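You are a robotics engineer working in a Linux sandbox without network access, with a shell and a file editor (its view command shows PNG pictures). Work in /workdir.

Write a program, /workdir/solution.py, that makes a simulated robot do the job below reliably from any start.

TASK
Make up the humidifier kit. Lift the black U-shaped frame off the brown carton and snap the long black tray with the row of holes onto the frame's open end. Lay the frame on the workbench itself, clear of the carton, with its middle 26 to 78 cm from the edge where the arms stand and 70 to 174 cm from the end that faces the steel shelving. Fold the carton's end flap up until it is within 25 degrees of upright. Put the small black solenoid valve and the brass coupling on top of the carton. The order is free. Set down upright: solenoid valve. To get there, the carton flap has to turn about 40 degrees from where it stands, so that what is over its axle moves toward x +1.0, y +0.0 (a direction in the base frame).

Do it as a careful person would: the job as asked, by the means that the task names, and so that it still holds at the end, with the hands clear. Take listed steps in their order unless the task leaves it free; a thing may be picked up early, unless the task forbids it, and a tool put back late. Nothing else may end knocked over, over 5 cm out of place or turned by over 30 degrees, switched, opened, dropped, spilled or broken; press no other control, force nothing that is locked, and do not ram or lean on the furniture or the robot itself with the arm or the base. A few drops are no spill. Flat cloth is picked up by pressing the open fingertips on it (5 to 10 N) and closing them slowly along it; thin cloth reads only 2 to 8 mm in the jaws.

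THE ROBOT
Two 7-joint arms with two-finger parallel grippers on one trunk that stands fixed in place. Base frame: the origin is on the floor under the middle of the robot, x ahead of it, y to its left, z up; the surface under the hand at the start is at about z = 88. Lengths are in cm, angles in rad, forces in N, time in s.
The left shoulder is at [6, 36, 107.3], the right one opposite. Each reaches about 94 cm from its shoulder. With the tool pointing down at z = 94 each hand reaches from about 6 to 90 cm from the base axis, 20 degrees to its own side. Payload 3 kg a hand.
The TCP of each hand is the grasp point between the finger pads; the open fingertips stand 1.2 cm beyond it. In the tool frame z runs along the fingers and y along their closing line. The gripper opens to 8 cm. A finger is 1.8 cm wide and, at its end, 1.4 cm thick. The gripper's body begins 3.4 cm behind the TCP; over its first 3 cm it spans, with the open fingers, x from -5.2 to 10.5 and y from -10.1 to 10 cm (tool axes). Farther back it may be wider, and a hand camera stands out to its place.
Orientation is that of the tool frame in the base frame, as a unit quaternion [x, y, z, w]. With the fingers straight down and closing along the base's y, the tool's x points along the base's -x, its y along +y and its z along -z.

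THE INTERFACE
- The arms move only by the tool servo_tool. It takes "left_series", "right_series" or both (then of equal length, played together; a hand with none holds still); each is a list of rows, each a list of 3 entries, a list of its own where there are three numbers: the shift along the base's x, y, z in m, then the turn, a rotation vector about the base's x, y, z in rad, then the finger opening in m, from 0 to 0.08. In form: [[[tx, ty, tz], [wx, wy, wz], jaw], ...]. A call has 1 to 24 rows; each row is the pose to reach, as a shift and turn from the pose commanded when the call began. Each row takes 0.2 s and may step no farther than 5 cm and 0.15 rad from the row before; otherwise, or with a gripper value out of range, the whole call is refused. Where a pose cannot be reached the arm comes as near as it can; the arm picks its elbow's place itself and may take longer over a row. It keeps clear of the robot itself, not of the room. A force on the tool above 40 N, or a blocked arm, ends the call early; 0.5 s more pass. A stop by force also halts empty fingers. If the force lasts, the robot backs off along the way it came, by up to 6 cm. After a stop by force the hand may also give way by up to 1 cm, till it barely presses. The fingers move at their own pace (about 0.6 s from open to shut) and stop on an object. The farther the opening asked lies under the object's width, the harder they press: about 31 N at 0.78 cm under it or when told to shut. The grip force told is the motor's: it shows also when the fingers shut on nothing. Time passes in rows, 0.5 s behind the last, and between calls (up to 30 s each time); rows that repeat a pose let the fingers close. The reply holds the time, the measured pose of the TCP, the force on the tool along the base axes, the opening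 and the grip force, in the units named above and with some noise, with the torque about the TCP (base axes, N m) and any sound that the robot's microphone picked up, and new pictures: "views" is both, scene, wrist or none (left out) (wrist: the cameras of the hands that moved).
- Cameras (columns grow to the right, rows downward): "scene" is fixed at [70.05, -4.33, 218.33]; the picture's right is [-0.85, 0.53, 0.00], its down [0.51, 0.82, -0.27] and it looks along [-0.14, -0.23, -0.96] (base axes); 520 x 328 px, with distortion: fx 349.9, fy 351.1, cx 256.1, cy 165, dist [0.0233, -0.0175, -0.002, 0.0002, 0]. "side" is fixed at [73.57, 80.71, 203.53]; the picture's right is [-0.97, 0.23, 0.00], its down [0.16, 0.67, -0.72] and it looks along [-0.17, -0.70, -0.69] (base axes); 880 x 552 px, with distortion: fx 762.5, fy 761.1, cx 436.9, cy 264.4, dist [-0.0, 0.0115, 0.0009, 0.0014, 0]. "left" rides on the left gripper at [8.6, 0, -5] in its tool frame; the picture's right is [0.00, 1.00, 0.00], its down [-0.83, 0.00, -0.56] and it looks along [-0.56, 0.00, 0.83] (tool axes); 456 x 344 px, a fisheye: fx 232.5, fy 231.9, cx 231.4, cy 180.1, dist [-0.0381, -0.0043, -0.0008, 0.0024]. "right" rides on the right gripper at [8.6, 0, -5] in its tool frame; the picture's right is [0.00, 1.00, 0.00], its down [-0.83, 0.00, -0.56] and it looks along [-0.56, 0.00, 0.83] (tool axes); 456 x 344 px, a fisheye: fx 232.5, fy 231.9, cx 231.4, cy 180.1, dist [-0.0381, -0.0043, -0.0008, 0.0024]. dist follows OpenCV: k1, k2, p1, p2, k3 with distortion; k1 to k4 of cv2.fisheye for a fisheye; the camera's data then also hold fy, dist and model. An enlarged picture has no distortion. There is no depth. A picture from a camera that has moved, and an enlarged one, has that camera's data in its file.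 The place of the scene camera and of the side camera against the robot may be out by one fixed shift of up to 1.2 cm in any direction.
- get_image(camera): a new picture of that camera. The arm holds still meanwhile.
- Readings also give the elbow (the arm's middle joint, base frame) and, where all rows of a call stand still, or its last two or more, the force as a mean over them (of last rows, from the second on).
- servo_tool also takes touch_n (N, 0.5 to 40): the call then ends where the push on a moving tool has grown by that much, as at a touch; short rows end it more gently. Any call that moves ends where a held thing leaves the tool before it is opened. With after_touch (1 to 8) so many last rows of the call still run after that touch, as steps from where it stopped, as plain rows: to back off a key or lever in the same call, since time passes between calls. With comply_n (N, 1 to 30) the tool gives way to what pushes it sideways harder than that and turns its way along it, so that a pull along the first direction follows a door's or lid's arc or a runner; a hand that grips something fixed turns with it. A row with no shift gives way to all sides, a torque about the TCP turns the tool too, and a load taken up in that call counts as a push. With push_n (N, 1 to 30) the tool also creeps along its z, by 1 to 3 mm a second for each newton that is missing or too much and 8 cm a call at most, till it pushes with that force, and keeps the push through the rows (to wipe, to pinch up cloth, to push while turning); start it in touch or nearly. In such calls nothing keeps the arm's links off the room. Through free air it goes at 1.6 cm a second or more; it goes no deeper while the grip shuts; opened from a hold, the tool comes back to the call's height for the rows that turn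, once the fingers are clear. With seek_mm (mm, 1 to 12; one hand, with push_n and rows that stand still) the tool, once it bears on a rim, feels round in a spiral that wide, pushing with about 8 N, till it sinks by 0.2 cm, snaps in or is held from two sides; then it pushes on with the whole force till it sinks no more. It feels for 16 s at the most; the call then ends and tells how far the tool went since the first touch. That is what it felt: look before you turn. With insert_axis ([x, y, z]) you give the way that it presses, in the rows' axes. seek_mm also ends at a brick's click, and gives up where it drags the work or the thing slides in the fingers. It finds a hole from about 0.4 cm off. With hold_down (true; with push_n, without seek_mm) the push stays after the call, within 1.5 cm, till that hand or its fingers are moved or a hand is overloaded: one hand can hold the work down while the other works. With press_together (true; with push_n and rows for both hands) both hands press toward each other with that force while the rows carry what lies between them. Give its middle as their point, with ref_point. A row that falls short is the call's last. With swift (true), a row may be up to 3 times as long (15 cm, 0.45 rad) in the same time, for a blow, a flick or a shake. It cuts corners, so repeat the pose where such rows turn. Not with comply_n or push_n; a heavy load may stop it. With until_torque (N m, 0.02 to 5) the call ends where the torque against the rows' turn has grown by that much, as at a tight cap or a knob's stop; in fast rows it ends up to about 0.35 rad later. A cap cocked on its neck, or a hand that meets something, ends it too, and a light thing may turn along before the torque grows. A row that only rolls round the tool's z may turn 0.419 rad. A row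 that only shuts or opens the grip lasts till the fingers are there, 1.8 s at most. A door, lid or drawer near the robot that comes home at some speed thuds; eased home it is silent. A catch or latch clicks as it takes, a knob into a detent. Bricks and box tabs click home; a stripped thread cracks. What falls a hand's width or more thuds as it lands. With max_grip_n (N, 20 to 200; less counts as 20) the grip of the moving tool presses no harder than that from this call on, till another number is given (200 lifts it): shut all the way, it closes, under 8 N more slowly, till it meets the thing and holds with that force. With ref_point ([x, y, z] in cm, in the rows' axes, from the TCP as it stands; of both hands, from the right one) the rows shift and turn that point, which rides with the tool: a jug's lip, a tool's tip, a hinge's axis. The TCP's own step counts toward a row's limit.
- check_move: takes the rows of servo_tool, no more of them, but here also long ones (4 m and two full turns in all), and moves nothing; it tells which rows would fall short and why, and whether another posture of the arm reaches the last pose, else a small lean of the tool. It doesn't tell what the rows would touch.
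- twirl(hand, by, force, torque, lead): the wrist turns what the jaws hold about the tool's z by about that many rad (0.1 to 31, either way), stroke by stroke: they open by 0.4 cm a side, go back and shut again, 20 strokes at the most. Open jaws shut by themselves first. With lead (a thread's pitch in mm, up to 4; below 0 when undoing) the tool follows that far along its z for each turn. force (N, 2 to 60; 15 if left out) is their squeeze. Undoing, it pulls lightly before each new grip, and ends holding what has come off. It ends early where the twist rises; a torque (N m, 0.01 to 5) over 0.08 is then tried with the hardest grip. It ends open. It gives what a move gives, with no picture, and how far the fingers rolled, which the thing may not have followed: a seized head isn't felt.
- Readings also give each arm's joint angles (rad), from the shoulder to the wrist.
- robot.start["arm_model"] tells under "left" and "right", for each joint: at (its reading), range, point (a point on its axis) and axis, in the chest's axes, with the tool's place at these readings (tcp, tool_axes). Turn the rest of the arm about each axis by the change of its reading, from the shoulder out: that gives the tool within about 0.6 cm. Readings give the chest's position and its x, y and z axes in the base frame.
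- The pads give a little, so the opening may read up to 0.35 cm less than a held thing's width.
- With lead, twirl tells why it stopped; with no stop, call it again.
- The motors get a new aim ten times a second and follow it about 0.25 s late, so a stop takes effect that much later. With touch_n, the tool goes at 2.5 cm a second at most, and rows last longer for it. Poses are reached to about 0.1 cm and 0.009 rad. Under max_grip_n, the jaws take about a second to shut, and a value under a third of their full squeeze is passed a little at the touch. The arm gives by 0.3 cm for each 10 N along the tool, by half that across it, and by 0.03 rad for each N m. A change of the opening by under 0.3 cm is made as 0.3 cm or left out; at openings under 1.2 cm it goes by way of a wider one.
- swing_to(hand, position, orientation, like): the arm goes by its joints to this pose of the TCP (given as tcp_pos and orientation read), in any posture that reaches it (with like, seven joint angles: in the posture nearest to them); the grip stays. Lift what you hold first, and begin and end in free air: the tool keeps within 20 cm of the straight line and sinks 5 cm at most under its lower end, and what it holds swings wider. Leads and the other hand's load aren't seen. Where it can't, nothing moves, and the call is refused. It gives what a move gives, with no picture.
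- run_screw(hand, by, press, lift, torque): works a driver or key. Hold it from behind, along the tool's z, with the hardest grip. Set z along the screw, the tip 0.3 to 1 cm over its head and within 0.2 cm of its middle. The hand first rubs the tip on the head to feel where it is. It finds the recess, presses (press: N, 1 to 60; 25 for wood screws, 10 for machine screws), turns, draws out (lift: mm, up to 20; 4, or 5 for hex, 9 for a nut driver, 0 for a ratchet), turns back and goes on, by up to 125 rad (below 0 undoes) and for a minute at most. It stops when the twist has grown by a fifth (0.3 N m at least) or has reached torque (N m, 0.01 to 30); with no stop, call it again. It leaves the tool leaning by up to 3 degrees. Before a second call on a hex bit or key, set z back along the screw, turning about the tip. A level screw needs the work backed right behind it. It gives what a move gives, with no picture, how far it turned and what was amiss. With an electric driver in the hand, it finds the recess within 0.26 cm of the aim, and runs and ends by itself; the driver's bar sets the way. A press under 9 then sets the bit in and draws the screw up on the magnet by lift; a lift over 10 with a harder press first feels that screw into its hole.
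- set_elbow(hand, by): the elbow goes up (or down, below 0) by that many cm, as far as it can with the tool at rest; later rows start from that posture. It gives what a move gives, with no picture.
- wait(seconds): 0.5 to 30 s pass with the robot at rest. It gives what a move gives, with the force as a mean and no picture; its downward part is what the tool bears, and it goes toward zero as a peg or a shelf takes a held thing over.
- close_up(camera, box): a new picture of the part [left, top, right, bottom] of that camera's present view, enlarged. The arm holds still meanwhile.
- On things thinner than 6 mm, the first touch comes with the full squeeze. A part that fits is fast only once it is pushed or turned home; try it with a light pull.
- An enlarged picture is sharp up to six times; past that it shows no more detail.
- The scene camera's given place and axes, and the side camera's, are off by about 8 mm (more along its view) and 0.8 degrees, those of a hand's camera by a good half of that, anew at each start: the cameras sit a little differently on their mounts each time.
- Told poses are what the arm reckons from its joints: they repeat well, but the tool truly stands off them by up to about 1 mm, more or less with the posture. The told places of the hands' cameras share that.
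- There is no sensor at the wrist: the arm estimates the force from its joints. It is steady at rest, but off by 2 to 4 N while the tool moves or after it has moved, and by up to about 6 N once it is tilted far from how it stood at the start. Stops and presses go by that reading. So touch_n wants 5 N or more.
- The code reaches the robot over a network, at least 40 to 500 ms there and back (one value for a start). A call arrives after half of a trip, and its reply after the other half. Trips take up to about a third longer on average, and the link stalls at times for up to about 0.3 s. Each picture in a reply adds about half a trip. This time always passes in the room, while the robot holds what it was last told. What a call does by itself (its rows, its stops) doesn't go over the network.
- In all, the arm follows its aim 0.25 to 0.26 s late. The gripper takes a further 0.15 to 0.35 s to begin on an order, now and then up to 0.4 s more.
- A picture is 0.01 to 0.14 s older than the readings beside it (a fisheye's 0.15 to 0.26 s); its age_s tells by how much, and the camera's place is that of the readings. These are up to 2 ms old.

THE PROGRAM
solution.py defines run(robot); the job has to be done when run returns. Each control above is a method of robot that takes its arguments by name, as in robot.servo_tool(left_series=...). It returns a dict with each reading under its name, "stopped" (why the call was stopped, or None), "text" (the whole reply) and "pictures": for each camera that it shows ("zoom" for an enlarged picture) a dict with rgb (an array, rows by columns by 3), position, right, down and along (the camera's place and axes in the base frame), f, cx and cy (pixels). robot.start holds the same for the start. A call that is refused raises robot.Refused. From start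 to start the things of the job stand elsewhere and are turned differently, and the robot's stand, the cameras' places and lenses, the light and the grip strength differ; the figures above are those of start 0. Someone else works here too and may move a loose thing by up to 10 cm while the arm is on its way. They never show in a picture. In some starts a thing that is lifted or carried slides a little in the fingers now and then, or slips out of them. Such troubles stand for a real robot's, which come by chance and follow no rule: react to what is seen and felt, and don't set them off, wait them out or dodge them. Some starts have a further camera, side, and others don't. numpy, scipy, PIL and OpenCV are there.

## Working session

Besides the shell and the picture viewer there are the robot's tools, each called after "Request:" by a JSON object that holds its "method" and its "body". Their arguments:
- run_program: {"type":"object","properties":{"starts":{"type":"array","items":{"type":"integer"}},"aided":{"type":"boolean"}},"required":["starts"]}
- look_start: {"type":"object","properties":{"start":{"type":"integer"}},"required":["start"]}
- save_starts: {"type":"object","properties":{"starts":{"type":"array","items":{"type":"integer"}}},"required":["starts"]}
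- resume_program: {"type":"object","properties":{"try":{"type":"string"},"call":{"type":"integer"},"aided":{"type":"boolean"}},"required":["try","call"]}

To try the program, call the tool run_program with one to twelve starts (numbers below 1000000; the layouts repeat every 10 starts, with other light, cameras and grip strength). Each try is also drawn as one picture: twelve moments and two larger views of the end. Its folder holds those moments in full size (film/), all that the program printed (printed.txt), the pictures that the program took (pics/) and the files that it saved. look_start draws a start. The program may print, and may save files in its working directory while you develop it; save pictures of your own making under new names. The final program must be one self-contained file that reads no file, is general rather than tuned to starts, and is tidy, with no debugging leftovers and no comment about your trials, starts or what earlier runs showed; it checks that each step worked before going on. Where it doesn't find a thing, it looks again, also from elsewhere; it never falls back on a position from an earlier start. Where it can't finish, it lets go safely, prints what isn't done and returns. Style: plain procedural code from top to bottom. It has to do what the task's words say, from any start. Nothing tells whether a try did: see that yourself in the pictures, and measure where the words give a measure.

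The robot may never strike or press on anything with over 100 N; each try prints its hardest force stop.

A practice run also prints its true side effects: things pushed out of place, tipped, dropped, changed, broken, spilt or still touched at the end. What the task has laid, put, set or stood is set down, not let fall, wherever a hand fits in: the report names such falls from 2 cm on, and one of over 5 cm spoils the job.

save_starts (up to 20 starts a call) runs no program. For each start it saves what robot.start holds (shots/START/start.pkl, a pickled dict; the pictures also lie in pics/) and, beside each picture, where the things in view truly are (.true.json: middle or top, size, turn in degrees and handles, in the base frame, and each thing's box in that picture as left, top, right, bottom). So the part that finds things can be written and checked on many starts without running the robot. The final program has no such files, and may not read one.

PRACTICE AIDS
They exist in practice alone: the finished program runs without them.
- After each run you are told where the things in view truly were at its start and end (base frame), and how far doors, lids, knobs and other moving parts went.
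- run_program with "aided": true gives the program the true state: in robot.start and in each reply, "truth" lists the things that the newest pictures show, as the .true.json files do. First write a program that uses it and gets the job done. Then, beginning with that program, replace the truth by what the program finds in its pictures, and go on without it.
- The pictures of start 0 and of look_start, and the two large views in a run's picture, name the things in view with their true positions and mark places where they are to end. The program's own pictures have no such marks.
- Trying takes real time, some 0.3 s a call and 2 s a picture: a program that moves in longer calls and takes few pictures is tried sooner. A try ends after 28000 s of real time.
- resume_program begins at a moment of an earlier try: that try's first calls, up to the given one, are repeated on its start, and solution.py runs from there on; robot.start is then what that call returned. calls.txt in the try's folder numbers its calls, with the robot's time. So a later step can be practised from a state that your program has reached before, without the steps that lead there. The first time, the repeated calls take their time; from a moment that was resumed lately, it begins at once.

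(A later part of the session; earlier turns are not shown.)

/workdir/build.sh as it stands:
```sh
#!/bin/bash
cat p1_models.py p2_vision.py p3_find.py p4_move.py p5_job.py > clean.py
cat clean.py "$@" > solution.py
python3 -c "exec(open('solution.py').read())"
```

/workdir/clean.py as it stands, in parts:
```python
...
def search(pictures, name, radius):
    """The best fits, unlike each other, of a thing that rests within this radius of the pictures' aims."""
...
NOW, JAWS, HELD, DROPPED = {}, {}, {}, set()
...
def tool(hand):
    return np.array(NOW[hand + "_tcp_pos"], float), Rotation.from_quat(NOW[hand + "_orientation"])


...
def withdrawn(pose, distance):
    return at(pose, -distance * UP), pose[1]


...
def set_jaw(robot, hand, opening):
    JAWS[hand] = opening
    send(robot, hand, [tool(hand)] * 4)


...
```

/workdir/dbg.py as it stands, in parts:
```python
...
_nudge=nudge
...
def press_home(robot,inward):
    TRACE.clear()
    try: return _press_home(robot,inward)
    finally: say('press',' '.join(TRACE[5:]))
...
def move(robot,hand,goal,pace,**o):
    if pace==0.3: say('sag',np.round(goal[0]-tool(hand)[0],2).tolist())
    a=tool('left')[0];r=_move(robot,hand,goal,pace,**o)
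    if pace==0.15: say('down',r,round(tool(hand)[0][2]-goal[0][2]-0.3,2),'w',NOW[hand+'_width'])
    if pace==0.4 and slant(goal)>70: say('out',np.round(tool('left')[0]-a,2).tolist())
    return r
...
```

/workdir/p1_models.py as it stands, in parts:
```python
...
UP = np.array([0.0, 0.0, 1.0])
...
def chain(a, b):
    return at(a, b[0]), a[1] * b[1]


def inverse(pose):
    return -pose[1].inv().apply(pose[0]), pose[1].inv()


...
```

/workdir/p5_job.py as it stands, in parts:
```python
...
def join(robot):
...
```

View /workdir/v/t2.png

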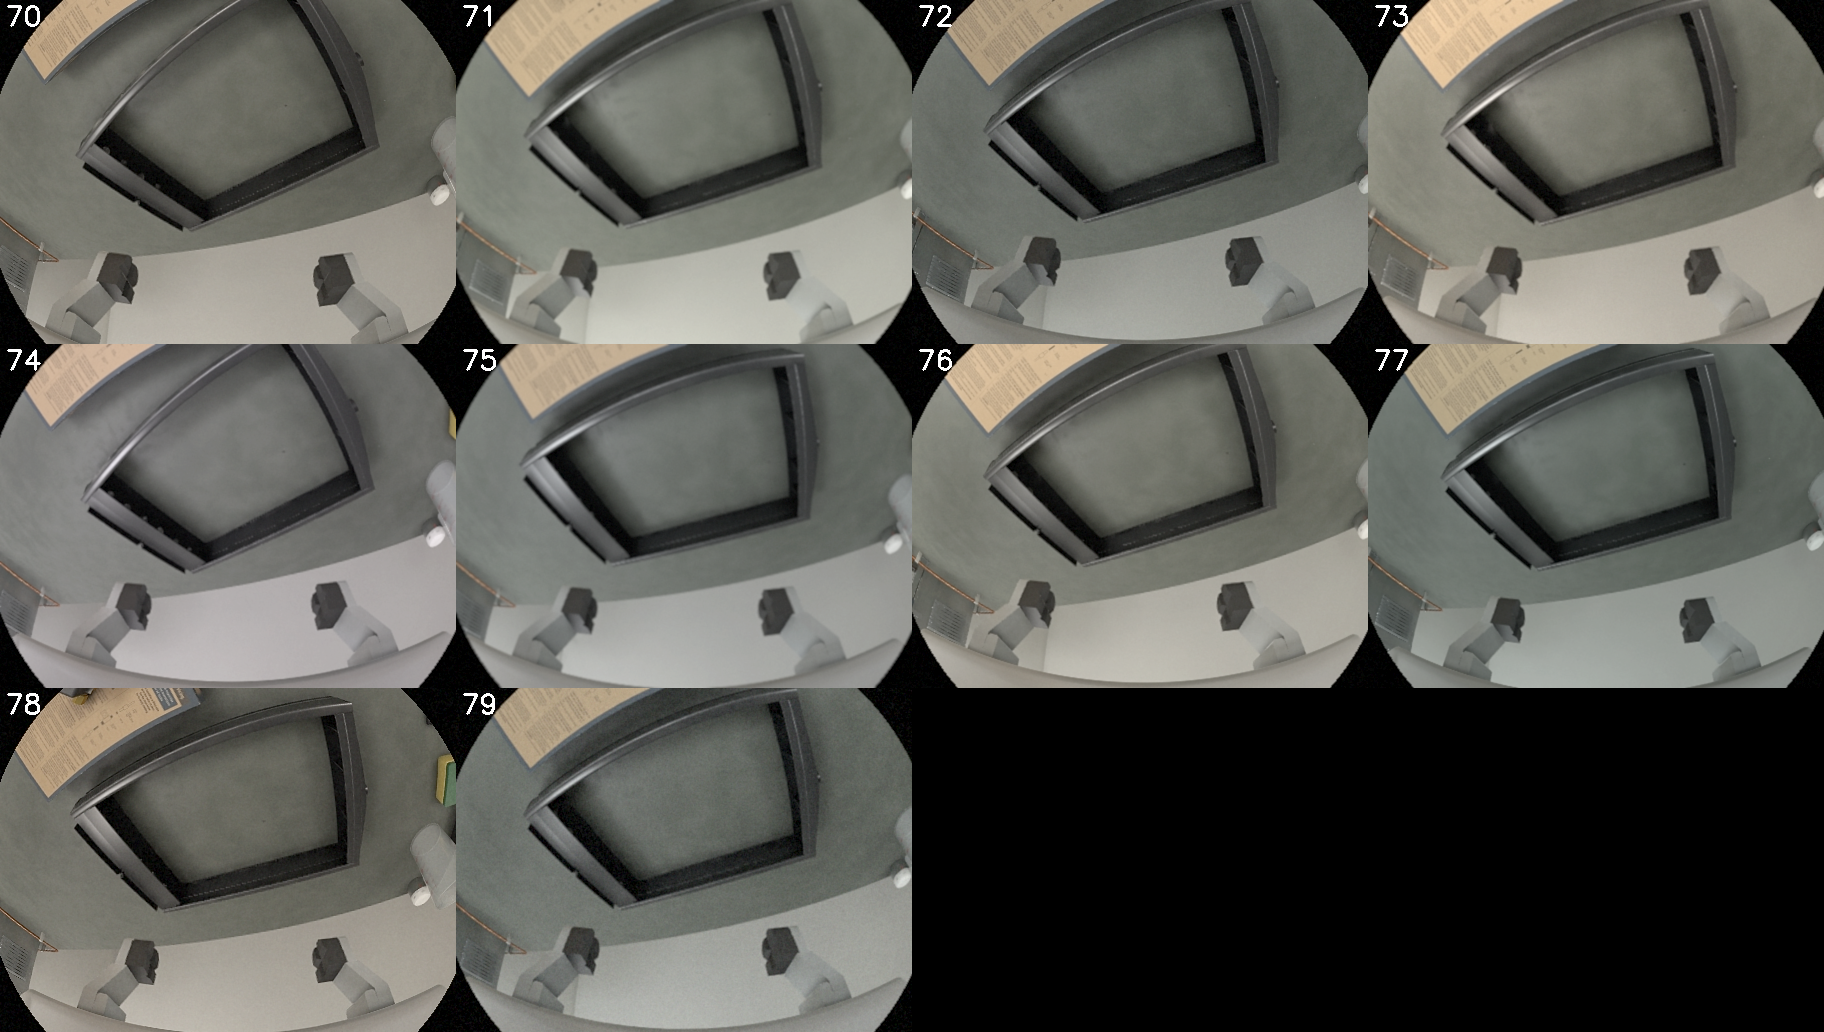

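View /workdir/runs/059_start79/film.png

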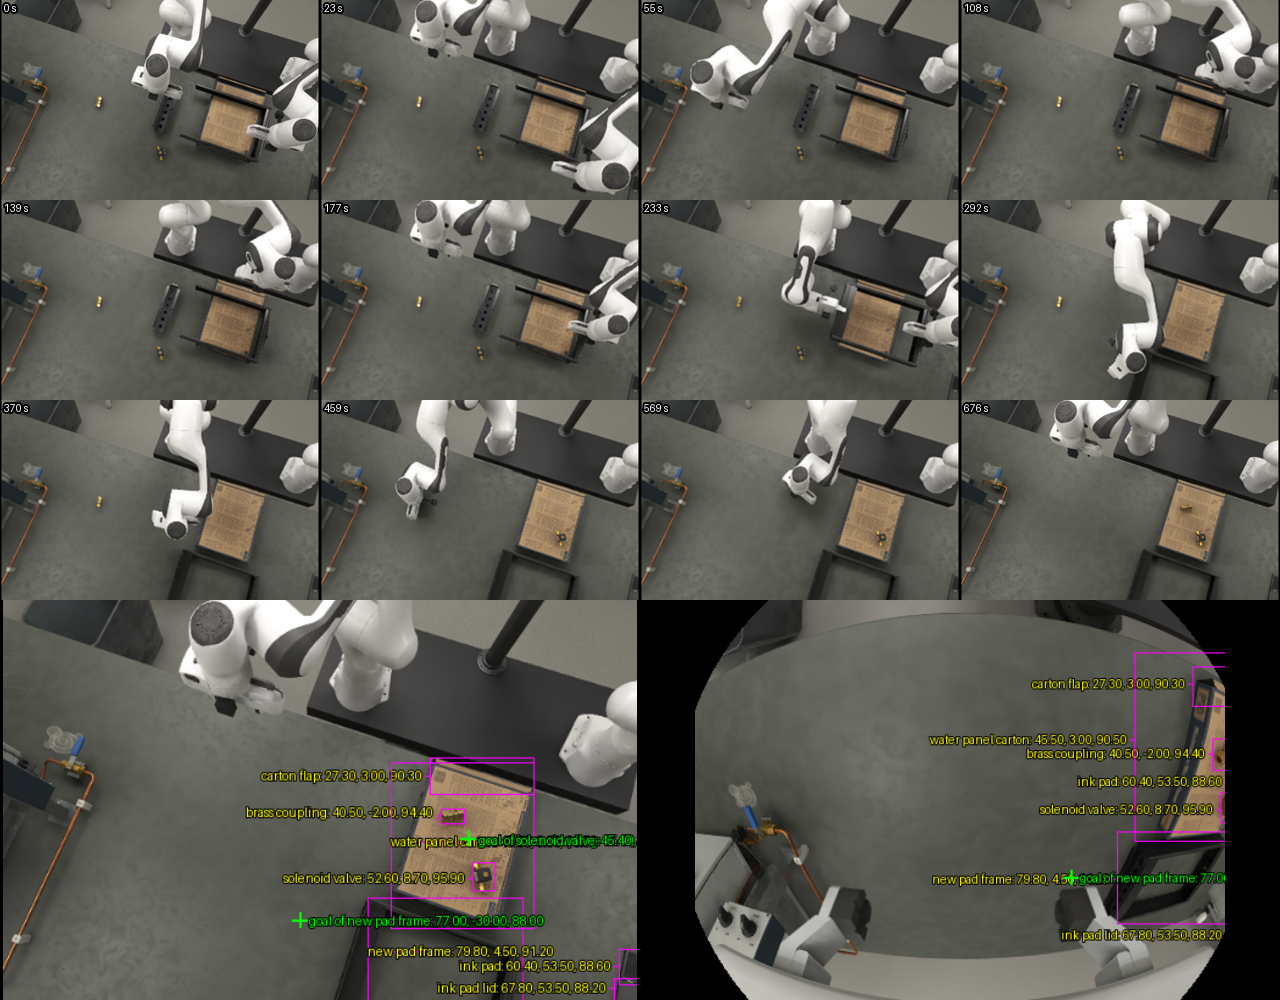

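Request:
{"method": "run_program", "body": {"starts": [80,81,82,83,84,85,86,87,88,89]}}

```text
start 80: the program ran to its end; ended at 506 s after 375 calls; force stops 0; side effects: none; picture: runs/060_start80/film.png
truly, at the start (base frame, cm): new pad frame middle [53.0, -4.8, 95.8], turned 180.0 degrees; grey workbench top [82.0, -35.0, 88.0], turned -90.0 degrees; carton flap middle [31.1, -2.0, 89.7], turned to 45.0 degrees (shut 0.0, open 170.0); brass coupling middle [67.0, -82.8, 89.4], turned 117.0 degrees; water panel carton middle [50.1, -2.0, 90.5], turned 0.0 degrees; solenoid valve middle [78.6, -31.0, 90.9], turned 80.0 degrees; clean distribution tray middle [55.0, -35.0, 90.5], turned 0.0 degrees; tuck tongue middle [30.1, -2.0, 91.9], turned to -0.0 degrees (shut 0.0, open 95.0)
truly, at the end (base frame, cm): new pad frame middle [87.6, 3.7, 91.2], turned -165.0 degrees; grey workbench top [82.0, -35.0, 88.0], turned -90.0 degrees; carton flap middle [32.4, -2.0, 90.3], turned to 18.5 degrees (shut 0.0, open 170.0); brass coupling middle [45.7, -6.6, 94.4], turned 120.0 degrees; water panel carton middle [50.6, -2.0, 90.5], turned 0.0 degrees; solenoid valve middle [57.8, 3.2, 95.9], turned 120.0 degrees; ink pad middle [65.4, 48.5, 88.6], turned -90.0 degrees; cleaning cloth middle [45.5, 70.4, 88.3], its own corners [[31.1, 83.5, 88.3], [32.5, 56.7, 88.6], [59.7, 57.8, 88.1], [59.0, 84.4, 88.3]], 96% lying open
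truly, parts that move: carton flap turns from 0 (shut) to 170 (open) degrees: 45 at the start, 18.4 to 45 on the way, 18.5 at the end; tuck tongue turns from 0 (shut) to 95 (open) degrees: -0 at the start, -0 to 0.3 on the way, 0.3 at the end; ink pad lid turns from 0 (shut) to 180 (open) degrees: 180 at the start, 180 to 180 on the way, 180 at the end; parcel scale tare button slides from 0 (shut) to 2 (open) mm: -0 at the start, -0 to -0 on the way, -0 at the end; spray bottle trigger turns from 0 (shut) to 20 (open) degrees: -0 at the start, -0 to -0 on the way, -0 at the end; power switch turns from 0 (shut) to 70 (open) degrees: 0 at the start, 0 to 0 on the way, 0 at the end; humidity dial turns from 0 (shut) to 270 (open) degrees: 0 at the start, 0 to 0 on the way, 0 at the end; water valve lever turns from 0 (shut) to 90 (open) degrees: 0 at the start, 0 to 0 on the way, 0 at the end
The kit is made up.

start 81: the program ran to its end; ended at 3458 s after 1534 calls; force stops 0; side effects: water tray tipped; picture: runs/060_start81/film.png
truly, at the start (base frame, cm): new pad frame middle [48.0, -4.8, 95.8], turned 180.0 degrees; grey workbench top [77.0, -35.0, 88.0], turned -90.0 degrees; carton flap middle [26.1, -2.0, 89.7], turned to 45.0 degrees (shut 0.0, open 170.0); brass coupling middle [68.6, -58.8, 89.4], turned -162.0 degrees; water panel carton middle [45.1, -2.0, 90.5], turned 0.0 degrees; solenoid valve middle [74.4, -32.7, 90.9], turned -81.0 degrees; tuck tongue middle [25.1, -2.0, 91.9], turned to -0.0 degrees (shut 0.0, open 95.0); clean distribution tray middle [50.0, -35.0, 90.5], turned 0.0 degrees
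truly, at the end (base frame, cm): new pad frame middle [80.1, -0.1, 90.8], turned -180.0 degrees; grey workbench top [77.0, -35.0, 88.0], turned -90.0 degrees; carton flap middle [27.1, -1.8, 90.3], turned to 18.5 degrees (shut 0.0, open 170.0); brass coupling middle [40.1, -7.1, 94.4], turned -60.0 degrees; water panel carton middle [45.2, -1.4, 90.5], turned 1.0 degrees; solenoid valve middle [55.3, 4.6, 95.9], turned -61.0 degrees; ink pad middle [60.4, 48.5, 88.6], turned -90.0 degrees; rubber stamp middle [64.0, 60.0, 91.9], turned -86.0 degrees; cleaning cloth middle [40.6, 70.4, 88.3], its own corners [[26.2, 83.5, 88.3], [27.5, 56.7, 88.6], [54.7, 57.8, 88.1], [54.0, 84.4, 88.3]], 96% lying open; ink pad lid middle [67.8, 48.5, 88.2], turned to 180.0 degrees (shut 0.0, open 180.0)
truly, parts that move: carton flap turns from 0 (shut) to 170 (open) degrees: 45 at the start, 18.5 to 45 on the way, 18.5 at the end; tuck tongue turns from 0 (shut) to 95 (open) degrees: -0 at the start, -0 to 0.1 on the way, 0.1 at the end; ink pad lid turns from 0 (shut) to 180 (open) degrees: 180 at the start, 180 to 180 on the way, 180 at the end; parcel scale tare button slides from 0 (shut) to 2 (open) mm: -0 at the start, -0 to -0 on the way, -0 at the end; spray bottle trigger turns from 0 (shut) to 20 (open) degrees: -0 at the start, -0 to -0 on the way, -0 at the end; power switch turns from 0 (shut) to 70 (open) degrees: 0 at the start, 0 to 0 on the way, 0 at the end; humidity dial turns from 0 (shut) to 270 (open) degrees: 0 at the start, 0 to 0 on the way, 0 at the end; water valve lever turns from 0 (shut) to 90 (open) degrees: 0 at the start, 0 to 0 on the way, 0 at the end
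Setback: the kit is not to be seen.
Setback: the left hand has no free way.
Setback: the left hand has no free way.
Setback: the kit is not to be seen.
Setback: the kit is not to be seen.
Setback: the left hand has no free way.
Setback: the kit is not to be seen.
Setback: the kit is not to be seen.
Setback: the kit is not to be seen.
Setback: the kit is not to be seen.
Setback: the valve slipped out of the hand.
Setback: the coupling slipped out of the hand.
Setback: the left hand has no free way.
Setback: the left hand has no free way.
Setback: the left hand has no free way.
Setback: the left hand has no free way.
Setback: the left hand has no free way.
Setback: the left hand has no free way.
Setback: the left hand has no free way.
Setback: the left hand has no free way.
Setback: the left hand has no free way.
Setback: the left hand has no free way.
Setback: the left hand has no free way.
Setback: the left hand has no free way.
Not done: the frame is not laid with the tray on it.

start 82: the program ran to its end; ended at 585 s after 393 calls; force stops 0; side effects: none; picture: runs/060_start82/film.png
truly, at the start (base frame, cm): new pad frame middle [48.0, -4.8, 95.8], turned 180.0 degrees; grey workbench top [77.0, -35.0, 88.0], turned -90.0 degrees; carton flap middle [26.1, -2.0, 89.7], turned to 45.0 degrees (shut 0.0, open 170.0); brass coupling middle [36.0, -64.9, 89.4], turned -34.0 degrees; water panel carton middle [45.1, -2.0, 90.5], turned 0.0 degrees; solenoid valve middle [54.9, -47.7, 90.9], turned -19.0 degrees; clean distribution tray middle [50.0, -35.0, 90.5], turned 0.0 degrees
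truly, at the end (base frame, cm): new pad frame middle [79.8, -0.2, 91.2], turned -180.0 degrees; grey workbench top [77.0, -35.0, 88.0], turned -90.0 degrees; carton flap middle [27.5, -2.0, 90.3], turned to 18.5 degrees (shut 0.0, open 170.0); brass coupling middle [40.6, -7.1, 94.4], turned 120.0 degrees; water panel carton middle [45.6, -2.0, 90.5], turned 0.0 degrees; solenoid valve middle [53.5, 3.0, 95.9], turned -60.0 degrees; ink pad middle [60.4, 48.5, 88.6], turned -90.0 degrees; rubber stamp middle [64.0, 60.0, 91.9], turned -86.0 degrees; cleaning cloth middle [40.5, 70.4, 88.3], its own corners [[26.1, 83.5, 88.3], [27.5, 56.7, 88.6], [54.7, 57.8, 88.1], [54.0, 84.4, 88.3]], 96% lying open; ink pad lid middle [67.8, 48.5, 88.2], turned to 180.0 degrees (shut 0.0, open 180.0)
truly, parts that move: carton flap turns from 0 (shut) to 170 (open) degrees: 45 at the start, 18.4 to 45 on the way, 18.5 at the end; ink pad lid turns from 0 (shut) to 180 (open) degrees: 180 at the start, 180 to 180 on the way, 180 at the end; tuck tongue turns from 0 (shut) to 95 (open) degrees: -0 at the start, -0 to 0.3 on the way, 0.3 at the end; spray bottle trigger turns from 0 (shut) to 20 (open) degrees: -0 at the start, -0 to -0 on the way, -0 at the end; power switch turns from 0 (shut) to 70 (open) degrees: 0 at the start, 0 to 0 on the way, 0 at the end; humidity dial turns from 0 (shut) to 270 (open) degrees: 0 at the start, 0 to 0 on the way, 0 at the end; parcel scale tare button slides from 0 (shut) to 2 (open) mm: -0 at the start, -0 to -0 on the way, -0 at the end; water valve lever turns from 0 (shut) to 90 (open) degrees: 0 at the start, 0 to 0 on the way, 0 at the end
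Setback: the valve slipped out of the hand.
The kit is made up.

start 83: the program ran to its end; ended at 645 s after 392 calls; force stops 0; side effects: none; picture: runs/060_start83/film.png
truly, at the start (base frame, cm): new pad frame middle [48.0, -4.8, 95.8], turned 180.0 degrees; grey workbench top [77.0, -35.0, 88.0], turned -90.0 degrees; carton flap middle [26.1, -2.0, 89.7], turned to 45.0 degrees (shut 0.0, open 170.0); brass coupling middle [67.1, -66.9, 89.4], turned -112.0 degrees; water panel carton middle [45.1, -2.0, 90.5], turned 0.0 degrees; solenoid valve middle [73.9, -29.3, 90.9], turned 8.0 degrees; clean distribution tray middle [50.0, -35.0, 90.5], turned 0.0 degrees; tuck tongue middle [25.1, -2.0, 91.9], turned to -0.0 degrees (shut 0.0, open 95.0)
truly, at the end (base frame, cm): new pad frame middle [79.6, -0.8, 91.2], turned -180.0 degrees; grey workbench top [77.0, -35.0, 88.0], turned -90.0 degrees; carton flap middle [27.4, -2.1, 90.3], turned to 18.6 degrees (shut 0.0, open 170.0); brass coupling middle [40.4, -7.0, 94.4], turned -60.0 degrees; water panel carton middle [45.6, -2.1, 90.5], turned 0.0 degrees; solenoid valve middle [53.1, 3.1, 95.9], turned -60.0 degrees; ink pad middle [60.4, 48.5, 88.6], turned -90.0 degrees; cleaning cloth middle [40.5, 70.4, 88.3], its own corners [[26.1, 83.5, 88.3], [27.5, 56.7, 88.6], [54.7, 57.8, 88.1], [54.0, 84.4, 88.3]], 96% lying open; ink pad lid middle [67.8, 48.5, 88.2], turned to 180.0 degrees (shut 0.0, open 180.0)
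truly, parts that move: carton flap turns from 0 (shut) to 170 (open) degrees: 45 at the start, 18.4 to 45 on the way, 18.6 at the end; tuck tongue turns from 0 (shut) to 95 (open) degrees: -0 at the start, -0 to 0.4 on the way, 0.3 at the end; ink pad lid turns from 0 (shut) to 180 (open) degrees: 180 at the start, 180 to 180 on the way, 180 at the end; spray bottle trigger turns from 0 (shut) to 20 (open) degrees: -0 at the start, -0 to -0 on the way, -0 at the end; power switch turns from 0 (shut) to 70 (open) degrees: 0 at the start, 0 to 0 on the way, 0 at the end; humidity dial turns from 0 (shut) to 270 (open) degrees: 0 at the start, 0 to 0 on the way, 0 at the end; parcel scale tare button slides from 0 (shut) to 2 (open) mm: -0 at the start, -0 to -0 on the way, -0 at the end; water valve lever turns from 0 (shut) to 90 (open) degrees: 0 at the start, 0 to 0 on the way, 0 at the end
Setback: the coupling slipped out of the hand.
The kit is made up.

start 84: the program ran to its end; ended at 493 s after 373 calls; force stops 0; side effects: none; picture: runs/060_start84/film.png
truly, at the start (base frame, cm): new pad frame middle [53.0, -4.8, 95.8], turned 180.0 degrees; grey workbench top [82.0, -35.0, 88.0], turned -90.0 degrees; carton flap middle [31.1, -2.0, 89.7], turned to 45.0 degrees (shut 0.0, open 170.0); brass coupling middle [32.8, -55.9, 89.4], turned 144.0 degrees; water panel carton middle [50.1, -2.0, 90.5], turned 0.0 degrees; solenoid valve middle [79.4, -55.6, 90.9], turned -49.0 degrees; clean distribution tray middle [55.0, -35.0, 90.5], turned 0.0 degrees; tuck tongue middle [30.1, -2.0, 91.9], turned to -0.0 degrees (shut 0.0, open 95.0)
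truly, at the end (base frame, cm): new pad frame middle [87.5, 3.9, 91.2], turned -165.0 degrees; grey workbench top [82.0, -35.0, 88.0], turned -90.0 degrees; carton flap middle [32.4, -2.0, 90.3], turned to 18.5 degrees (shut 0.0, open 170.0); brass coupling middle [45.5, -6.9, 94.4], turned -60.0 degrees; water panel carton middle [50.5, -2.0, 90.5], turned 0.0 degrees; solenoid valve middle [58.2, 3.2, 95.9], turned -60.0 degrees; ink pad middle [65.4, 48.5, 88.6], turned -90.0 degrees; cleaning cloth middle [45.6, 70.4, 88.3], its own corners [[31.2, 83.5, 88.3], [32.5, 56.7, 88.6], [59.7, 57.8, 88.1], [59.0, 84.4, 88.3]], 96% lying open
truly, parts that move: carton flap turns from 0 (shut) to 170 (open) degrees: 45 at the start, 18.4 to 45 on the way, 18.5 at the end; tuck tongue turns from 0 (shut) to 95 (open) degrees: -0 at the start, -0 to 0.3 on the way, 0.2 at the end; ink pad lid turns from 0 (shut) to 180 (open) degrees: 180 at the start, 180 to 180 on the way, 180 at the end; parcel scale tare button slides from 0 (shut) to 2 (open) mm: -0 at the start, -0 to -0 on the way, -0 at the end; spray bottle trigger turns from 0 (shut) to 20 (open) degrees: -0 at the start, -0 to -0 on the way, -0 at the end; power switch turns from 0 (shut) to 70 (open) degrees: 0 at the start, 0 to 0 on the way, 0 at the end
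The kit is made up.

start 85: the program ran to its end; ended at 679 s after 429 calls; force stops 0; side effects: none; picture: runs/060_start85/film.png
truly, at the start (base frame, cm): new pad frame middle [48.0, 5.2, 95.8], turned 180.0 degrees; grey workbench top [77.0, -25.0, 88.0], turned -90.0 degrees; carton flap middle [26.1, 8.0, 89.7], turned to 45.0 degrees (shut 0.0, open 170.0); brass coupling middle [41.2, -72.7, 89.4], turned -113.0 degrees; water panel carton middle [45.1, 8.0, 90.5], turned 0.0 degrees; solenoid valve middle [51.7, -34.1, 90.9], turned 6.0 degrees; clean distribution tray middle [50.0, -25.0, 90.5], turned 0.0 degrees
truly, at the end (base frame, cm): new pad frame middle [80.3, 9.6, 91.2], turned -179.0 degrees; grey workbench top [77.0, -25.0, 88.0], turned -90.0 degrees; carton flap middle [27.4, 8.0, 90.3], turned to 18.5 degrees (shut 0.0, open 170.0); brass coupling middle [40.5, 2.8, 94.4], turned -30.0 degrees; water panel carton middle [45.6, 8.0, 90.5], turned 0.0 degrees; solenoid valve middle [52.8, 12.4, 95.9], turned 150.0 degrees; ink pad middle [60.4, 58.5, 88.6], turned -90.0 degrees; power switch middle [66.4, -89.5, 112.6], turned to 0.0 degrees (shut 0.0, open 70.0)
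truly, parts that move: carton flap turns from 0 (shut) to 170 (open) degrees: 45 at the start, 18.5 to 45 on the way, 18.5 at the end; power switch turns from 0 (shut) to 70 (open) degrees: 0 at the start, 0 to 0 on the way, 0 at the end; tuck tongue turns from 0 (shut) to 95 (open) degrees: -0 at the start, -0 to 0.3 on the way, 0.3 at the end; ink pad lid turns from 0 (shut) to 180 (open) degrees: 180 at the start, 180 to 180 on the way, 180 at the end; spray bottle trigger turns from 0 (shut) to 20 (open) degrees: -0 at the start, -0 to -0 on the way, -0 at the end; parcel scale tare button slides from 0 (shut) to 2 (open) mm: -0 at the start, -0 to -0 on the way, -0 at the end; humidity dial turns from 0 (shut) to 270 (open) degrees: 0 at the start, 0 to 0 on the way, 0 at the end; water valve lever turns from 0 (shut) to 90 (open) degrees: 0 at the start, 0 to 0 on the way, 0 at the end
Setback: the coupling is no longer where it was.
The kit is made up.

start 86: the program ran to its end; ended at 633 s after 362 calls; force stops 0; side effects: none; picture: runs/060_start86/film.png
truly, at the start (base frame, cm): new pad frame middle [48.0, -4.8, 95.8], turned 180.0 degrees; grey workbench top [77.0, -35.0, 88.0], turned -90.0 degrees; carton flap middle [26.1, -2.0, 89.7], turned to 45.0 degrees (shut 0.0, open 170.0); brass coupling middle [33.1, -82.4, 89.4], turned -106.0 degrees; water panel carton middle [45.1, -2.0, 90.5], turned 0.0 degrees; solenoid valve middle [73.1, -40.7, 90.9], turned 121.0 degrees; clean distribution tray middle [50.0, -35.0, 90.5], turned 0.0 degrees; tuck tongue middle [25.1, -2.0, 91.9], turned to -0.0 degrees (shut 0.0, open 95.0)
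truly, at the end (base frame, cm): new pad frame middle [79.7, -0.4, 91.2], turned -180.0 degrees; grey workbench top [77.0, -35.0, 88.0], turned -90.0 degrees; carton flap middle [27.2, -2.0, 90.3], turned to 18.5 degrees (shut 0.0, open 170.0); brass coupling middle [40.2, -6.8, 94.4], turned -60.0 degrees; water panel carton middle [45.4, -2.0, 90.5], turned 0.0 degrees; solenoid valve middle [52.3, 3.0, 95.9], turned 120.0 degrees; ink pad middle [60.4, 48.5, 88.6], turned -90.0 degrees; rubber stamp middle [64.0, 60.0, 91.9], turned -86.0 degrees; cleaning cloth middle [40.5, 70.4, 88.3], its own corners [[26.1, 83.5, 88.3], [27.5, 56.7, 88.6], [54.7, 57.8, 88.1], [54.0, 84.4, 88.3]], 96% lying open; ink pad lid middle [67.8, 48.5, 88.2], turned to 180.0 degrees (shut 0.0, open 180.0)
truly, parts that move: carton flap turns from 0 (shut) to 170 (open) degrees: 45 at the start, 18.5 to 45 on the way, 18.5 at the end; tuck tongue turns from 0 (shut) to 95 (open) degrees: -0 at the start, -0 to 0.4 on the way, 0.3 at the end; ink pad lid turns from 0 (shut) to 180 (open) degrees: 180 at the start, 180 to 180 on the way, 180 at the end; spray bottle trigger turns from 0 (shut) to 20 (open) degrees: -0 at the start, -0 to -0 on the way, -0 at the end; power switch turns from 0 (shut) to 70 (open) degrees: 0 at the start, 0 to 0 on the way, 0 at the end; humidity dial turns from 0 (shut) to 270 (open) degrees: 0 at the start, 0 to 0 on the way, 0 at the end; parcel scale tare button slides from 0 (shut) to 2 (open) mm: -0 at the start, -0 to -0 on the way, -0 at the end; water valve lever turns from 0 (shut) to 90 (open) degrees: 0 at the start, 0 to 0 on the way, 0 at the end
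The kit is made up.

start 87: the program ran to its end; ended at 705 s after 429 calls; force stops 0; side effects: none; picture: runs/060_start87/film.png
truly, at the start (base frame, cm): new pad frame middle [48.0, 0.2, 95.8], turned 180.0 degrees; grey workbench top [77.0, -30.0, 88.0], turned -90.0 degrees; carton flap middle [26.1, 3.0, 89.7], turned to 45.0 degrees (shut 0.0, open 170.0); brass coupling middle [38.7, -70.0, 89.4], turned 134.0 degrees; water panel carton middle [45.1, 3.0, 90.5], turned 0.0 degrees; solenoid valve middle [52.9, -51.2, 90.9], turned -148.0 degrees; clean distribution tray middle [50.0, -30.0, 90.5], turned 0.0 degrees; tuck tongue middle [25.1, 3.0, 91.9], turned to -0.0 degrees (shut 0.0, open 95.0)
truly, at the end (base frame, cm): new pad frame middle [79.9, 8.6, 91.2], turned 180.0 degrees; grey workbench top [77.0, -30.0, 88.0], turned -90.0 degrees; carton flap middle [27.5, 3.0, 90.3], turned to 18.5 degrees (shut 0.0, open 170.0); brass coupling middle [40.8, -1.9, 94.4], turned 120.0 degrees; water panel carton middle [45.6, 3.0, 90.5], turned 0.0 degrees; solenoid valve middle [53.4, 8.3, 95.9], turned -60.0 degrees; ink pad middle [60.4, 53.5, 88.6], turned -90.0 degrees; rubber stamp middle [64.0, 65.0, 91.9], turned -86.0 degrees; ink pad lid middle [67.8, 53.5, 88.2], turned to 180.0 degrees (shut 0.0, open 180.0)
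truly, parts that move: carton flap turns from 0 (shut) to 170 (open) degrees: 45 at the start, 18.4 to 45 on the way, 18.5 at the end; tuck tongue turns from 0 (shut) to 95 (open) degrees: -0 at the start, -0 to 0.4 on the way, 0.3 at the end; ink pad lid turns from 0 (shut) to 180 (open) degrees: 180 at the start, 180 to 180 on the way, 180 at the end; spray bottle trigger turns from 0 (shut) to 20 (open) degrees: -0 at the start, -0 to -0 on the way, -0 at the end; power switch turns from 0 (shut) to 70 (open) degrees: 0 at the start, 0 to 0 on the way, 0 at the end; blower switch turns from 0 (shut) to 70 (open) degrees: 0 at the start, 0 to 0 on the way, 0 at the end; parcel scale tare button slides from 0 (shut) to 2 (open) mm: -0 at the start, -0 to -0 on the way, -0 at the end; water valve lever turns from 0 (shut) to 90 (open) degrees: 0 at the start, 0 to 0 on the way, 0 at the end
Setback: the tray did not snap on.
The kit is made up.

start 88: the program ran to its end; ended at 655 s after 365 calls; force stops 0; side effects: none; picture: runs/060_start88/film.png
truly, at the start (base frame, cm): new pad frame middle [48.0, -4.8, 95.8], turned 180.0 degrees; grey workbench top [77.0, -35.0, 88.0], turned -90.0 degrees; carton flap middle [26.1, -2.0, 89.7], turned to 45.0 degrees (shut 0.0, open 170.0); brass coupling middle [30.4, -63.9, 89.4], turned 52.0 degrees; water panel carton middle [45.1, -2.0, 90.5], turned 0.0 degrees; solenoid valve middle [60.8, -58.8, 90.9], turned -179.0 degrees; clean distribution tray middle [50.0, -35.0, 90.5], turned 0.0 degrees
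truly, at the end (base frame, cm): new pad frame middle [80.7, -0.5, 91.2], turned -180.0 degrees; grey workbench top [77.0, -35.0, 88.0], turned -90.0 degrees; carton flap middle [27.4, -1.9, 90.3], turned to 18.5 degrees (shut 0.0, open 170.0); brass coupling middle [40.5, -7.1, 94.4], turned 120.0 degrees; water panel carton middle [45.5, -2.0, 90.5], turned 0.0 degrees; solenoid valve middle [53.4, 3.0, 95.9], turned -60.0 degrees; ink pad middle [60.4, 48.5, 88.6], turned -90.0 degrees; rubber stamp middle [64.0, 60.0, 91.9], turned -86.0 degrees; cleaning cloth middle [40.6, 70.4, 88.3], its own corners [[26.2, 83.5, 88.3], [27.5, 56.7, 88.6], [54.7, 57.8, 88.1], [54.0, 84.4, 88.3]], 96% lying open; ink pad lid middle [67.8, 48.5, 88.2], turned to 180.0 degrees (shut 0.0, open 180.0)
truly, parts that move: carton flap turns from 0 (shut) to 170 (open) degrees: 45 at the start, 18.5 to 45 on the way, 18.5 at the end; ink pad lid turns from 0 (shut) to 180 (open) degrees: 180 at the start, 180 to 180 on the way, 180 at the end; tuck tongue turns from 0 (shut) to 95 (open) degrees: -0 at the start, -0 to 0.3 on the way, 0.3 at the end; parcel scale tare button slides from 0 (shut) to 2 (open) mm: -0 at the start, -0 to -0 on the way, -0 at the end; spray bottle trigger turns from 0 (shut) to 20 (open) degrees: -0 at the start, -0 to -0 on the way, -0 at the end; power switch turns from 0 (shut) to 70 (open) degrees: 0 at the start, 0 to 0 on the way, 0 at the end; humidity dial turns from 0 (shut) to 270 (open) degrees: 0 at the start, 0 to 0 on the way, 0 at the end; water valve lever turns from 0 (shut) to 90 (open) degrees: 0 at the start, 0 to 0 on the way, 0 at the end
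The kit is made up.

start 89: the program ran to its end; ended at 559 s after 393 calls; force stops 0; side effects: pipe coupling tipped; picture: runs/060_start89/film.png
truly, at the start (base frame, cm): new pad frame middle [48.0, 0.2, 95.8], turned 180.0 degrees; grey workbench top [77.0, -30.0, 88.0], turned -90.0 degrees; carton flap middle [26.1, 3.0, 89.7], turned to 45.0 degrees (shut 0.0, open 170.0); brass coupling middle [58.0, -64.5, 89.4], turned -171.0 degrees; water panel carton middle [45.1, 3.0, 90.5], turned 0.0 degrees; solenoid valve middle [71.7, -25.5, 90.9], turned 33.0 degrees; clean distribution tray middle [50.0, -30.0, 90.5], turned 0.0 degrees; tuck tongue middle [25.1, 3.0, 91.9], turned to -0.0 degrees (shut 0.0, open 95.0)
truly, at the end (base frame, cm): new pad frame middle [79.8, 6.1, 91.2], turned -180.0 degrees; grey workbench top [77.0, -30.0, 88.0], turned -90.0 degrees; carton flap middle [27.5, 3.0, 90.3], turned to 18.5 degrees (shut 0.0, open 170.0); brass coupling middle [40.7, -1.9, 94.3], turned -60.0 degrees; water panel carton middle [45.6, 3.0, 90.5], turned 0.0 degrees; solenoid valve middle [52.8, 7.8, 95.9], turned 120.0 degrees; ink pad middle [60.4, 53.5, 88.6], turned -90.0 degrees; ink pad lid middle [67.8, 53.5, 88.2], turned to 180.0 degrees (shut 0.0, open 180.0)
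truly, parts that move: carton flap turns from 0 (shut) to 170 (open) degrees: 45 at the start, 18.4 to 45 on the way, 18.5 at the end; tuck tongue turns from 0 (shut) to 95 (open) degrees: -0 at the start, -0 to 0.4 on the way, 0.3 at the end; ink pad lid turns from 0 (shut) to 180 (open) degrees: 180 at the start, 180 to 180 on the way, 180 at the end; parcel scale tare button slides from 0 (shut) to 2 (open) mm: -0 at the start, -0 to -0 on the way, -0 at the end; spray bottle trigger turns from 0 (shut) to 20 (open) degrees: -0 at the start, -0 to -0 on the way, -0 at the end; power switch turns from 0 (shut) to 70 (open) degrees: 0 at the start, 0 to 0 on the way, 0 at the end; humidity dial turns from 0 (shut) to 270 (open) degrees: 0 at the start, 0 to 0 on the way, 0 at the end; blower switch turns from 0 (shut) to 70 (open) degrees: 0 at the start, 0 to 0 on the way, 0 at the end
Setback: the coupling slipped out of the hand.
The kit is made up.
```

View /workdir/runs/060_start81/film.png

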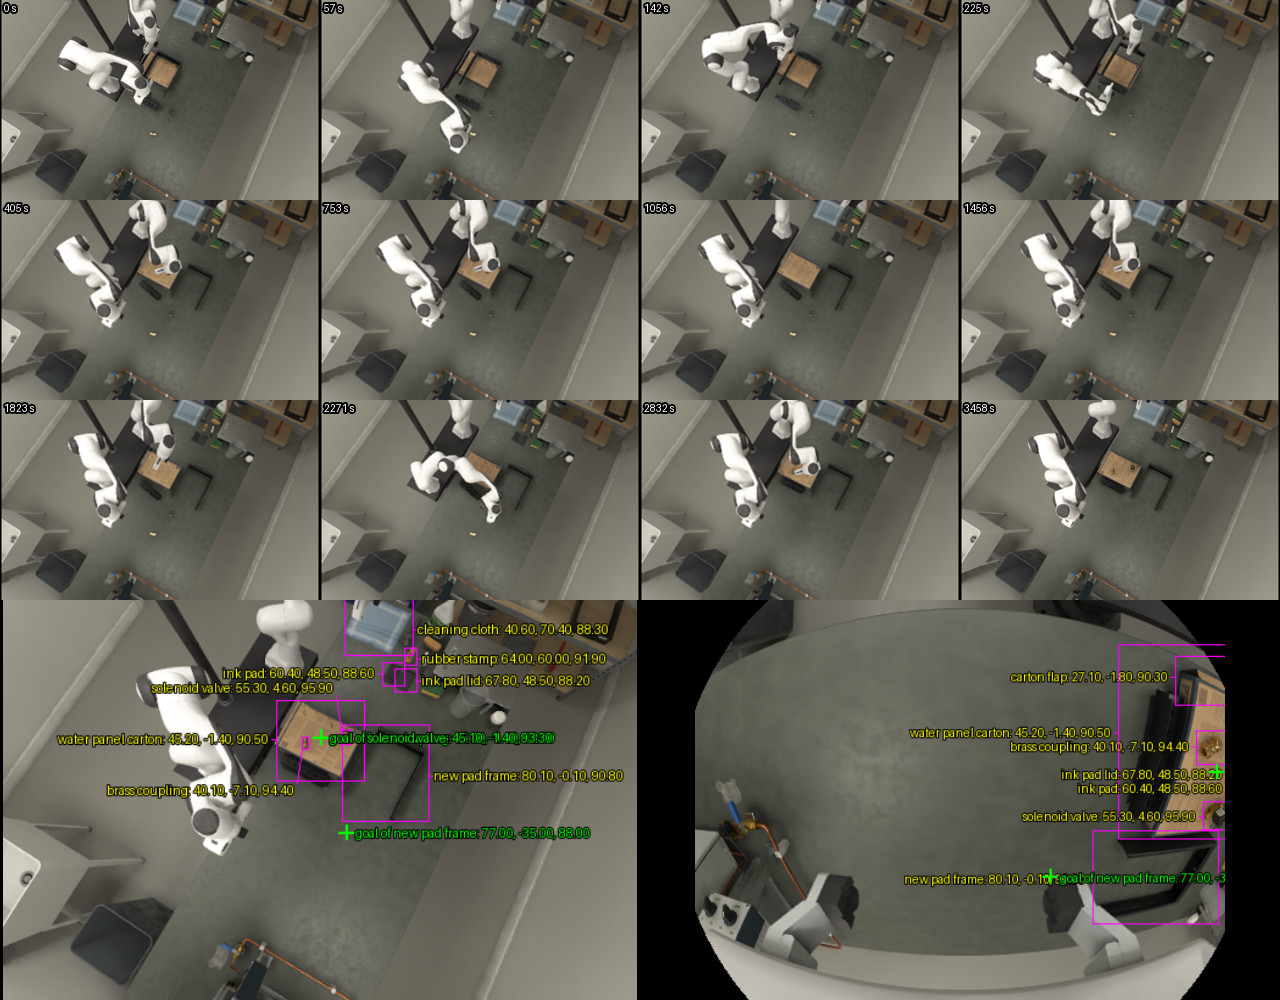

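```bash
cd /workdir && cp solution.py final_v60.py && ls runs/060_start81/pics | grep png | head -50 | tr '\n' ' '; sed -n '135,215p' runs/060_start81/calls.txt | tr '\n' ';'
```

```text
000_left.png 000_right.png 000_scene.png 000_side.png 008_left.png 010_right.png 016_left.png 020_left.png 027_left.png 032_left.png 040_right.png 046_right.png 053_right.png 057_right.png 063_right.png 068_right.png 072_right.png 077_right.png 091_right.png 096_right.png 1002_left.png 1006_left.png 100_right.png 1012_left.png 1016_left.png 1020_left.png 1024_left.png 1028_left.png 1034_right.png 1040_right.png 1047_right.png 1051_right.png 1059_left.png 105_right.png 1065_left.png 1072_left.png 1078_right.png 1082_right.png 1087_right.png 1093_right.png 109_right.png 1107_right.png 1111_right.png 1115_right.png 1121_right.png 1137_right.png 1141_right.png 1146_right.png 114_right.png 1152_right.png 135 199.1 s check_move;136 200.0 s servo_tool;137 202.2 s servo_tool;138 202.3 s check_move;139 205.1 s servo_tool;140 205.1 s check_move;141 206.5 s servo_tool;142 207.5 s servo_tool;143 208.6 s servo_tool;144 211.6 s servo_tool;145 213.8 s servo_tool;146 215.3 s servo_tool;147 215.4 s check_move;148 219.4 s servo_tool;149 219.4 s check_move;150 220.6 s servo_tool;151 221.4 s servo_tool;152 222.1 s servo_tool;153 222.9 s servo_tool;154 223.7 s servo_tool;155 224.5 s servo_tool;156 225.2 s servo_tool;157 226.0 s servo_tool;158 226.8 s servo_tool;159 227.5 s servo_tool;160 228.3 s servo_tool;161 229.3 s servo_tool;162 230.2 s servo_tool;163 231.2 s servo_tool;164 232.2 s servo_tool;165 233.2 s servo_tool;166 234.1 s servo_tool;167 235.1 s servo_tool;168 236.1 s servo_tool;169 237.0 s servo_tool;170 238.0 s servo_tool;171 239.0 s servo_tool;172 239.9 s servo_tool;173 240.9 s servo_tool;174 241.9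 s servo_tool;175 242.8 s servo_tool;176 243.8 s servo_tool;177 244.8 s servo_tool;178 246.6 s servo_tool;179 247.3 s servo_tool;180 250.1 s servo_tool;181 251.5 s servo_tool;182 251.5 s check_move;183 255.5 s servo_tool;184 256.0 s check_move;185 260.8 s servo_tool;186 260.8 s check_move;187 265.8 s servo_tool;188 267.5 s servo_tool;189 268.9 s servo_tool;190 270.7 s servo_tool;191 270.8 s check_move;192 270.8 s check_move;193 270.9 s check_move;194 273.9 s servo_tool;195 273.9 s check_move;196 274.9 s servo_tool;197 275.0 s check_move;198 275.1 s check_move;199 275.2 s check_move;200 278.3 s servo_tool;201 278.4 s check_move;202 279.4 s servo_tool;203 279.5 s check_move;204 279.6 s check_move;205 279.6 s check_move;206 279.7 s check_move;207 281.9 s servo_tool;208 281.9 s check_move;209 282.9 s servo_tool;210 309.6 s check_move;211 314.0 s servo_tool;212 314.1 s check_move;213 314.1 s check_move;214 318.5 s servo_tool;215 318.6 s check_move;
```

```bash
cd /workdir && cat > e26.py <<'E'

def tell(*a): __import__('sys').stdout.write(' '.join(map(str,a))+'\n')
import re
def nudge(robot,hand,shift):
    _nudge(robot,hand,shift)
    m=re.search(r'sound.*',NOW['text'])
    tell(np.round(shift[1],2),np.round(NOW['right_wrist_force']),np.round(NOW['left_torque'],1),np.round(tool('left')[0]-tool('right')[0],2),NOW['right_width'],m and m.group(0)[:150])
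def _run(robot):
    NOW.update(robot.start);JAWS.update(left=0,right=0)
    def pic():
        robot.get_image(camera='left');robot.get_image(camera='right')
        r=robot.get_image(camera='side') if 'side' in robot.start['pictures'] else None
    pic()
    tell(press_home(robot,tool('right')[1].apply(UP)))
    pic()
    around_tray = chain(inverse(tool("left")), tool("right"))
    for f in (lambda:set_jaw(robot, "right", 8),lambda:move(robot, "right", chain(tool("left"), around_tray), 0.3),
        lambda:move(robot, "right", withdrawn(tool("right"), 4), 0.4),lambda:move(robot, "right", withdrawn(tool("right"), 6), 2)):
        f();m=re.search(r'sound.*',NOW['text']);tell(NOW['left_wrist_force'],NOW['left_torque'],tool('left')[0],m and m.group(0)[:150])
    pic()
E
./build.sh dbg.py e26.py
```

```text
(no output)
```

Request:
{"method": "resume_program", "body": {"try": "060_start81", "call": 160}}

```text
start 81: the program ran to its end; ended at 252 s after 27 calls; force stops 0; side effects: water tray tipped; pad frame is still touched; water tray is still touched; picture: runs/061_start81/film.png
truly, at the start (base frame, cm): new pad frame middle [48.0, -4.8, 95.8], turned 180.0 degrees; grey workbench top [77.0, -35.0, 88.0], turned -90.0 degrees; carton flap middle [26.1, -2.0, 89.7], turned to 45.0 degrees (shut 0.0, open 170.0); brass coupling middle [68.6, -58.8, 89.4], turned -162.0 degrees; water panel carton middle [45.1, -2.0, 90.5], turned 0.0 degrees; solenoid valve middle [74.4, -32.7, 90.9], turned -81.0 degrees; tuck tongue middle [25.1, -2.0, 91.9], turned to -0.0 degrees (shut 0.0, open 95.0); clean distribution tray middle [50.0, -35.0, 90.5], turned 0.0 degrees
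truly, at the end (base frame, cm): new pad frame middle [48.9, -0.8, 104.9], turned 180.0 degrees; grey workbench top [77.0, -35.0, 88.0], turned -90.0 degrees; carton flap middle [27.1, -2.0, 90.3], turned to 18.5 degrees (shut 0.0, open 170.0); brass coupling middle [68.6, -58.8, 89.4], turned -162.0 degrees; water panel carton middle [45.3, -2.0, 90.5], turned 0.0 degrees; solenoid valve middle [74.4, -32.7, 90.9], turned -81.0 degrees; clean distribution tray middle [48.7, -27.5, 103.8], turned 3.0 degrees; tuck tongue middle [27.2, -2.0, 92.7], turned to 0.1 degrees (shut 0.0, open 95.0); ink pad middle [60.4, 48.5, 88.6], turned -90.0 degrees; ink pad lid middle [67.8, 48.5, 88.2], turned to 180.0 degrees (shut 0.0, open 180.0)
truly, parts that move: carton flap turns from 0 (shut) to 170 (open) degrees: 45 at the start, 18.5 to 45 on the way, 18.5 at the end; tuck tongue turns from 0 (shut) to 95 (open) degrees: -0 at the start, -0 to 0.1 on the way, 0.1 at the end; ink pad lid turns from 0 (shut) to 180 (open) degrees: 180 at the start, 180 to 180 on the way, 180 at the end; parcel scale tare button slides from 0 (shut) to 2 (open) mm: -0 at the start, -0 to -0 on the way, -0 at the end; power switch turns from 0 (shut) to 70 (open) degrees: 0 at the start, 0 to 0 on the way, 0 at the end; humidity dial turns from 0 (shut) to 270 (open) degrees: 0 at the start, 0 to 0 on the way, 0 at the end
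0.25 [-1.  0.  2.] [0.3 0.1 0. ] [-0.23 36.49  1.98] 4.5 None
0.25 [2. 1. 1.] [0.3 0.1 0. ] [-0.23 36.27  2.04] 4.5 None
0.25 [ 0. -2.  0.] [0.3 0.1 0. ] [-0.2  36.05  2.06] 4.5 None
0.25 [-1. -1.  2.] [0.4 0.1 0. ] [-0.22 35.74  2.06] 4.5 None
0.25 [-1. -0.  1.] [0.3 0.1 0. ] [-0.22 35.52  2.  ] 4.5 None
0.25 [-1. -0.  2.] [0.3 0.1 0. ] [-0.22 35.3   2.04] 4.5 None
0.25 [-0. -3.  2.] [0.4 0.1 0. ] [-0.2  35.2   1.96] 4.5 None
0.25 [ 0. -9.  2.] [-0.2 -0.1 -0.1] [-0.21 35.19  2.02] 4.5 None
0.25 [ 1. -5.  3.] [ 0.6  0.3 -0.3] [-0.22 35.22  2.01] 4.5 None
0.25 [ -0. -16.   1.] [-0.1  0.1 -0.2] [-0.22 35.19  2.02] 4.5 None
0.25 [  0. -14.  -1.] [-0.4  0.3 -0.3] [-0.24 35.2   1.98] 4.5 None
0.25 [  1. -16.   2.] [ 0.4  0.2 -0.2] [-0.28 35.19  2.  ] 4.5 None
0.25 [  0. -23.  -0.] [ 0.1  0.1 -0.1] [-0.29 35.15  2.01] 4.5 None
0.25 [ -1. -23.   1.] [ 0.   0.2 -0.2] [-0.29 35.08  2.03] 4.5 None
-1.26 [-0. -7.  2.] [-0.   0.3 -0.2] [-0.23 35.06  2.03] 4.5 None
-0.34 [-0. -4.  2.] [ 0.1  0.4 -0.1] [-0.23 35.1   1.97] 4.5 None
-0.14 [-1. -2.  3.] [ 0.1  0.4 -0.1] [-0.28 35.1   2.02] 4.5 None
True
[1.2, 2.0, -2.7] [0.48, 0.26, 0.0] [ 48.05  16.34 107.7 ] None
[1.1, 1.9, -2.8] [0.48, 0.26, 0.0] [ 48.05  16.33 107.69] None
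[1.2, 2.1, -1.7] [0.07, 0.31, -0.19] [ 48.06  16.34 107.76] None
[1.2, 2.0, -1.4] [0.07, 0.27, -0.15] [ 48.05  16.36 107.77] None
```

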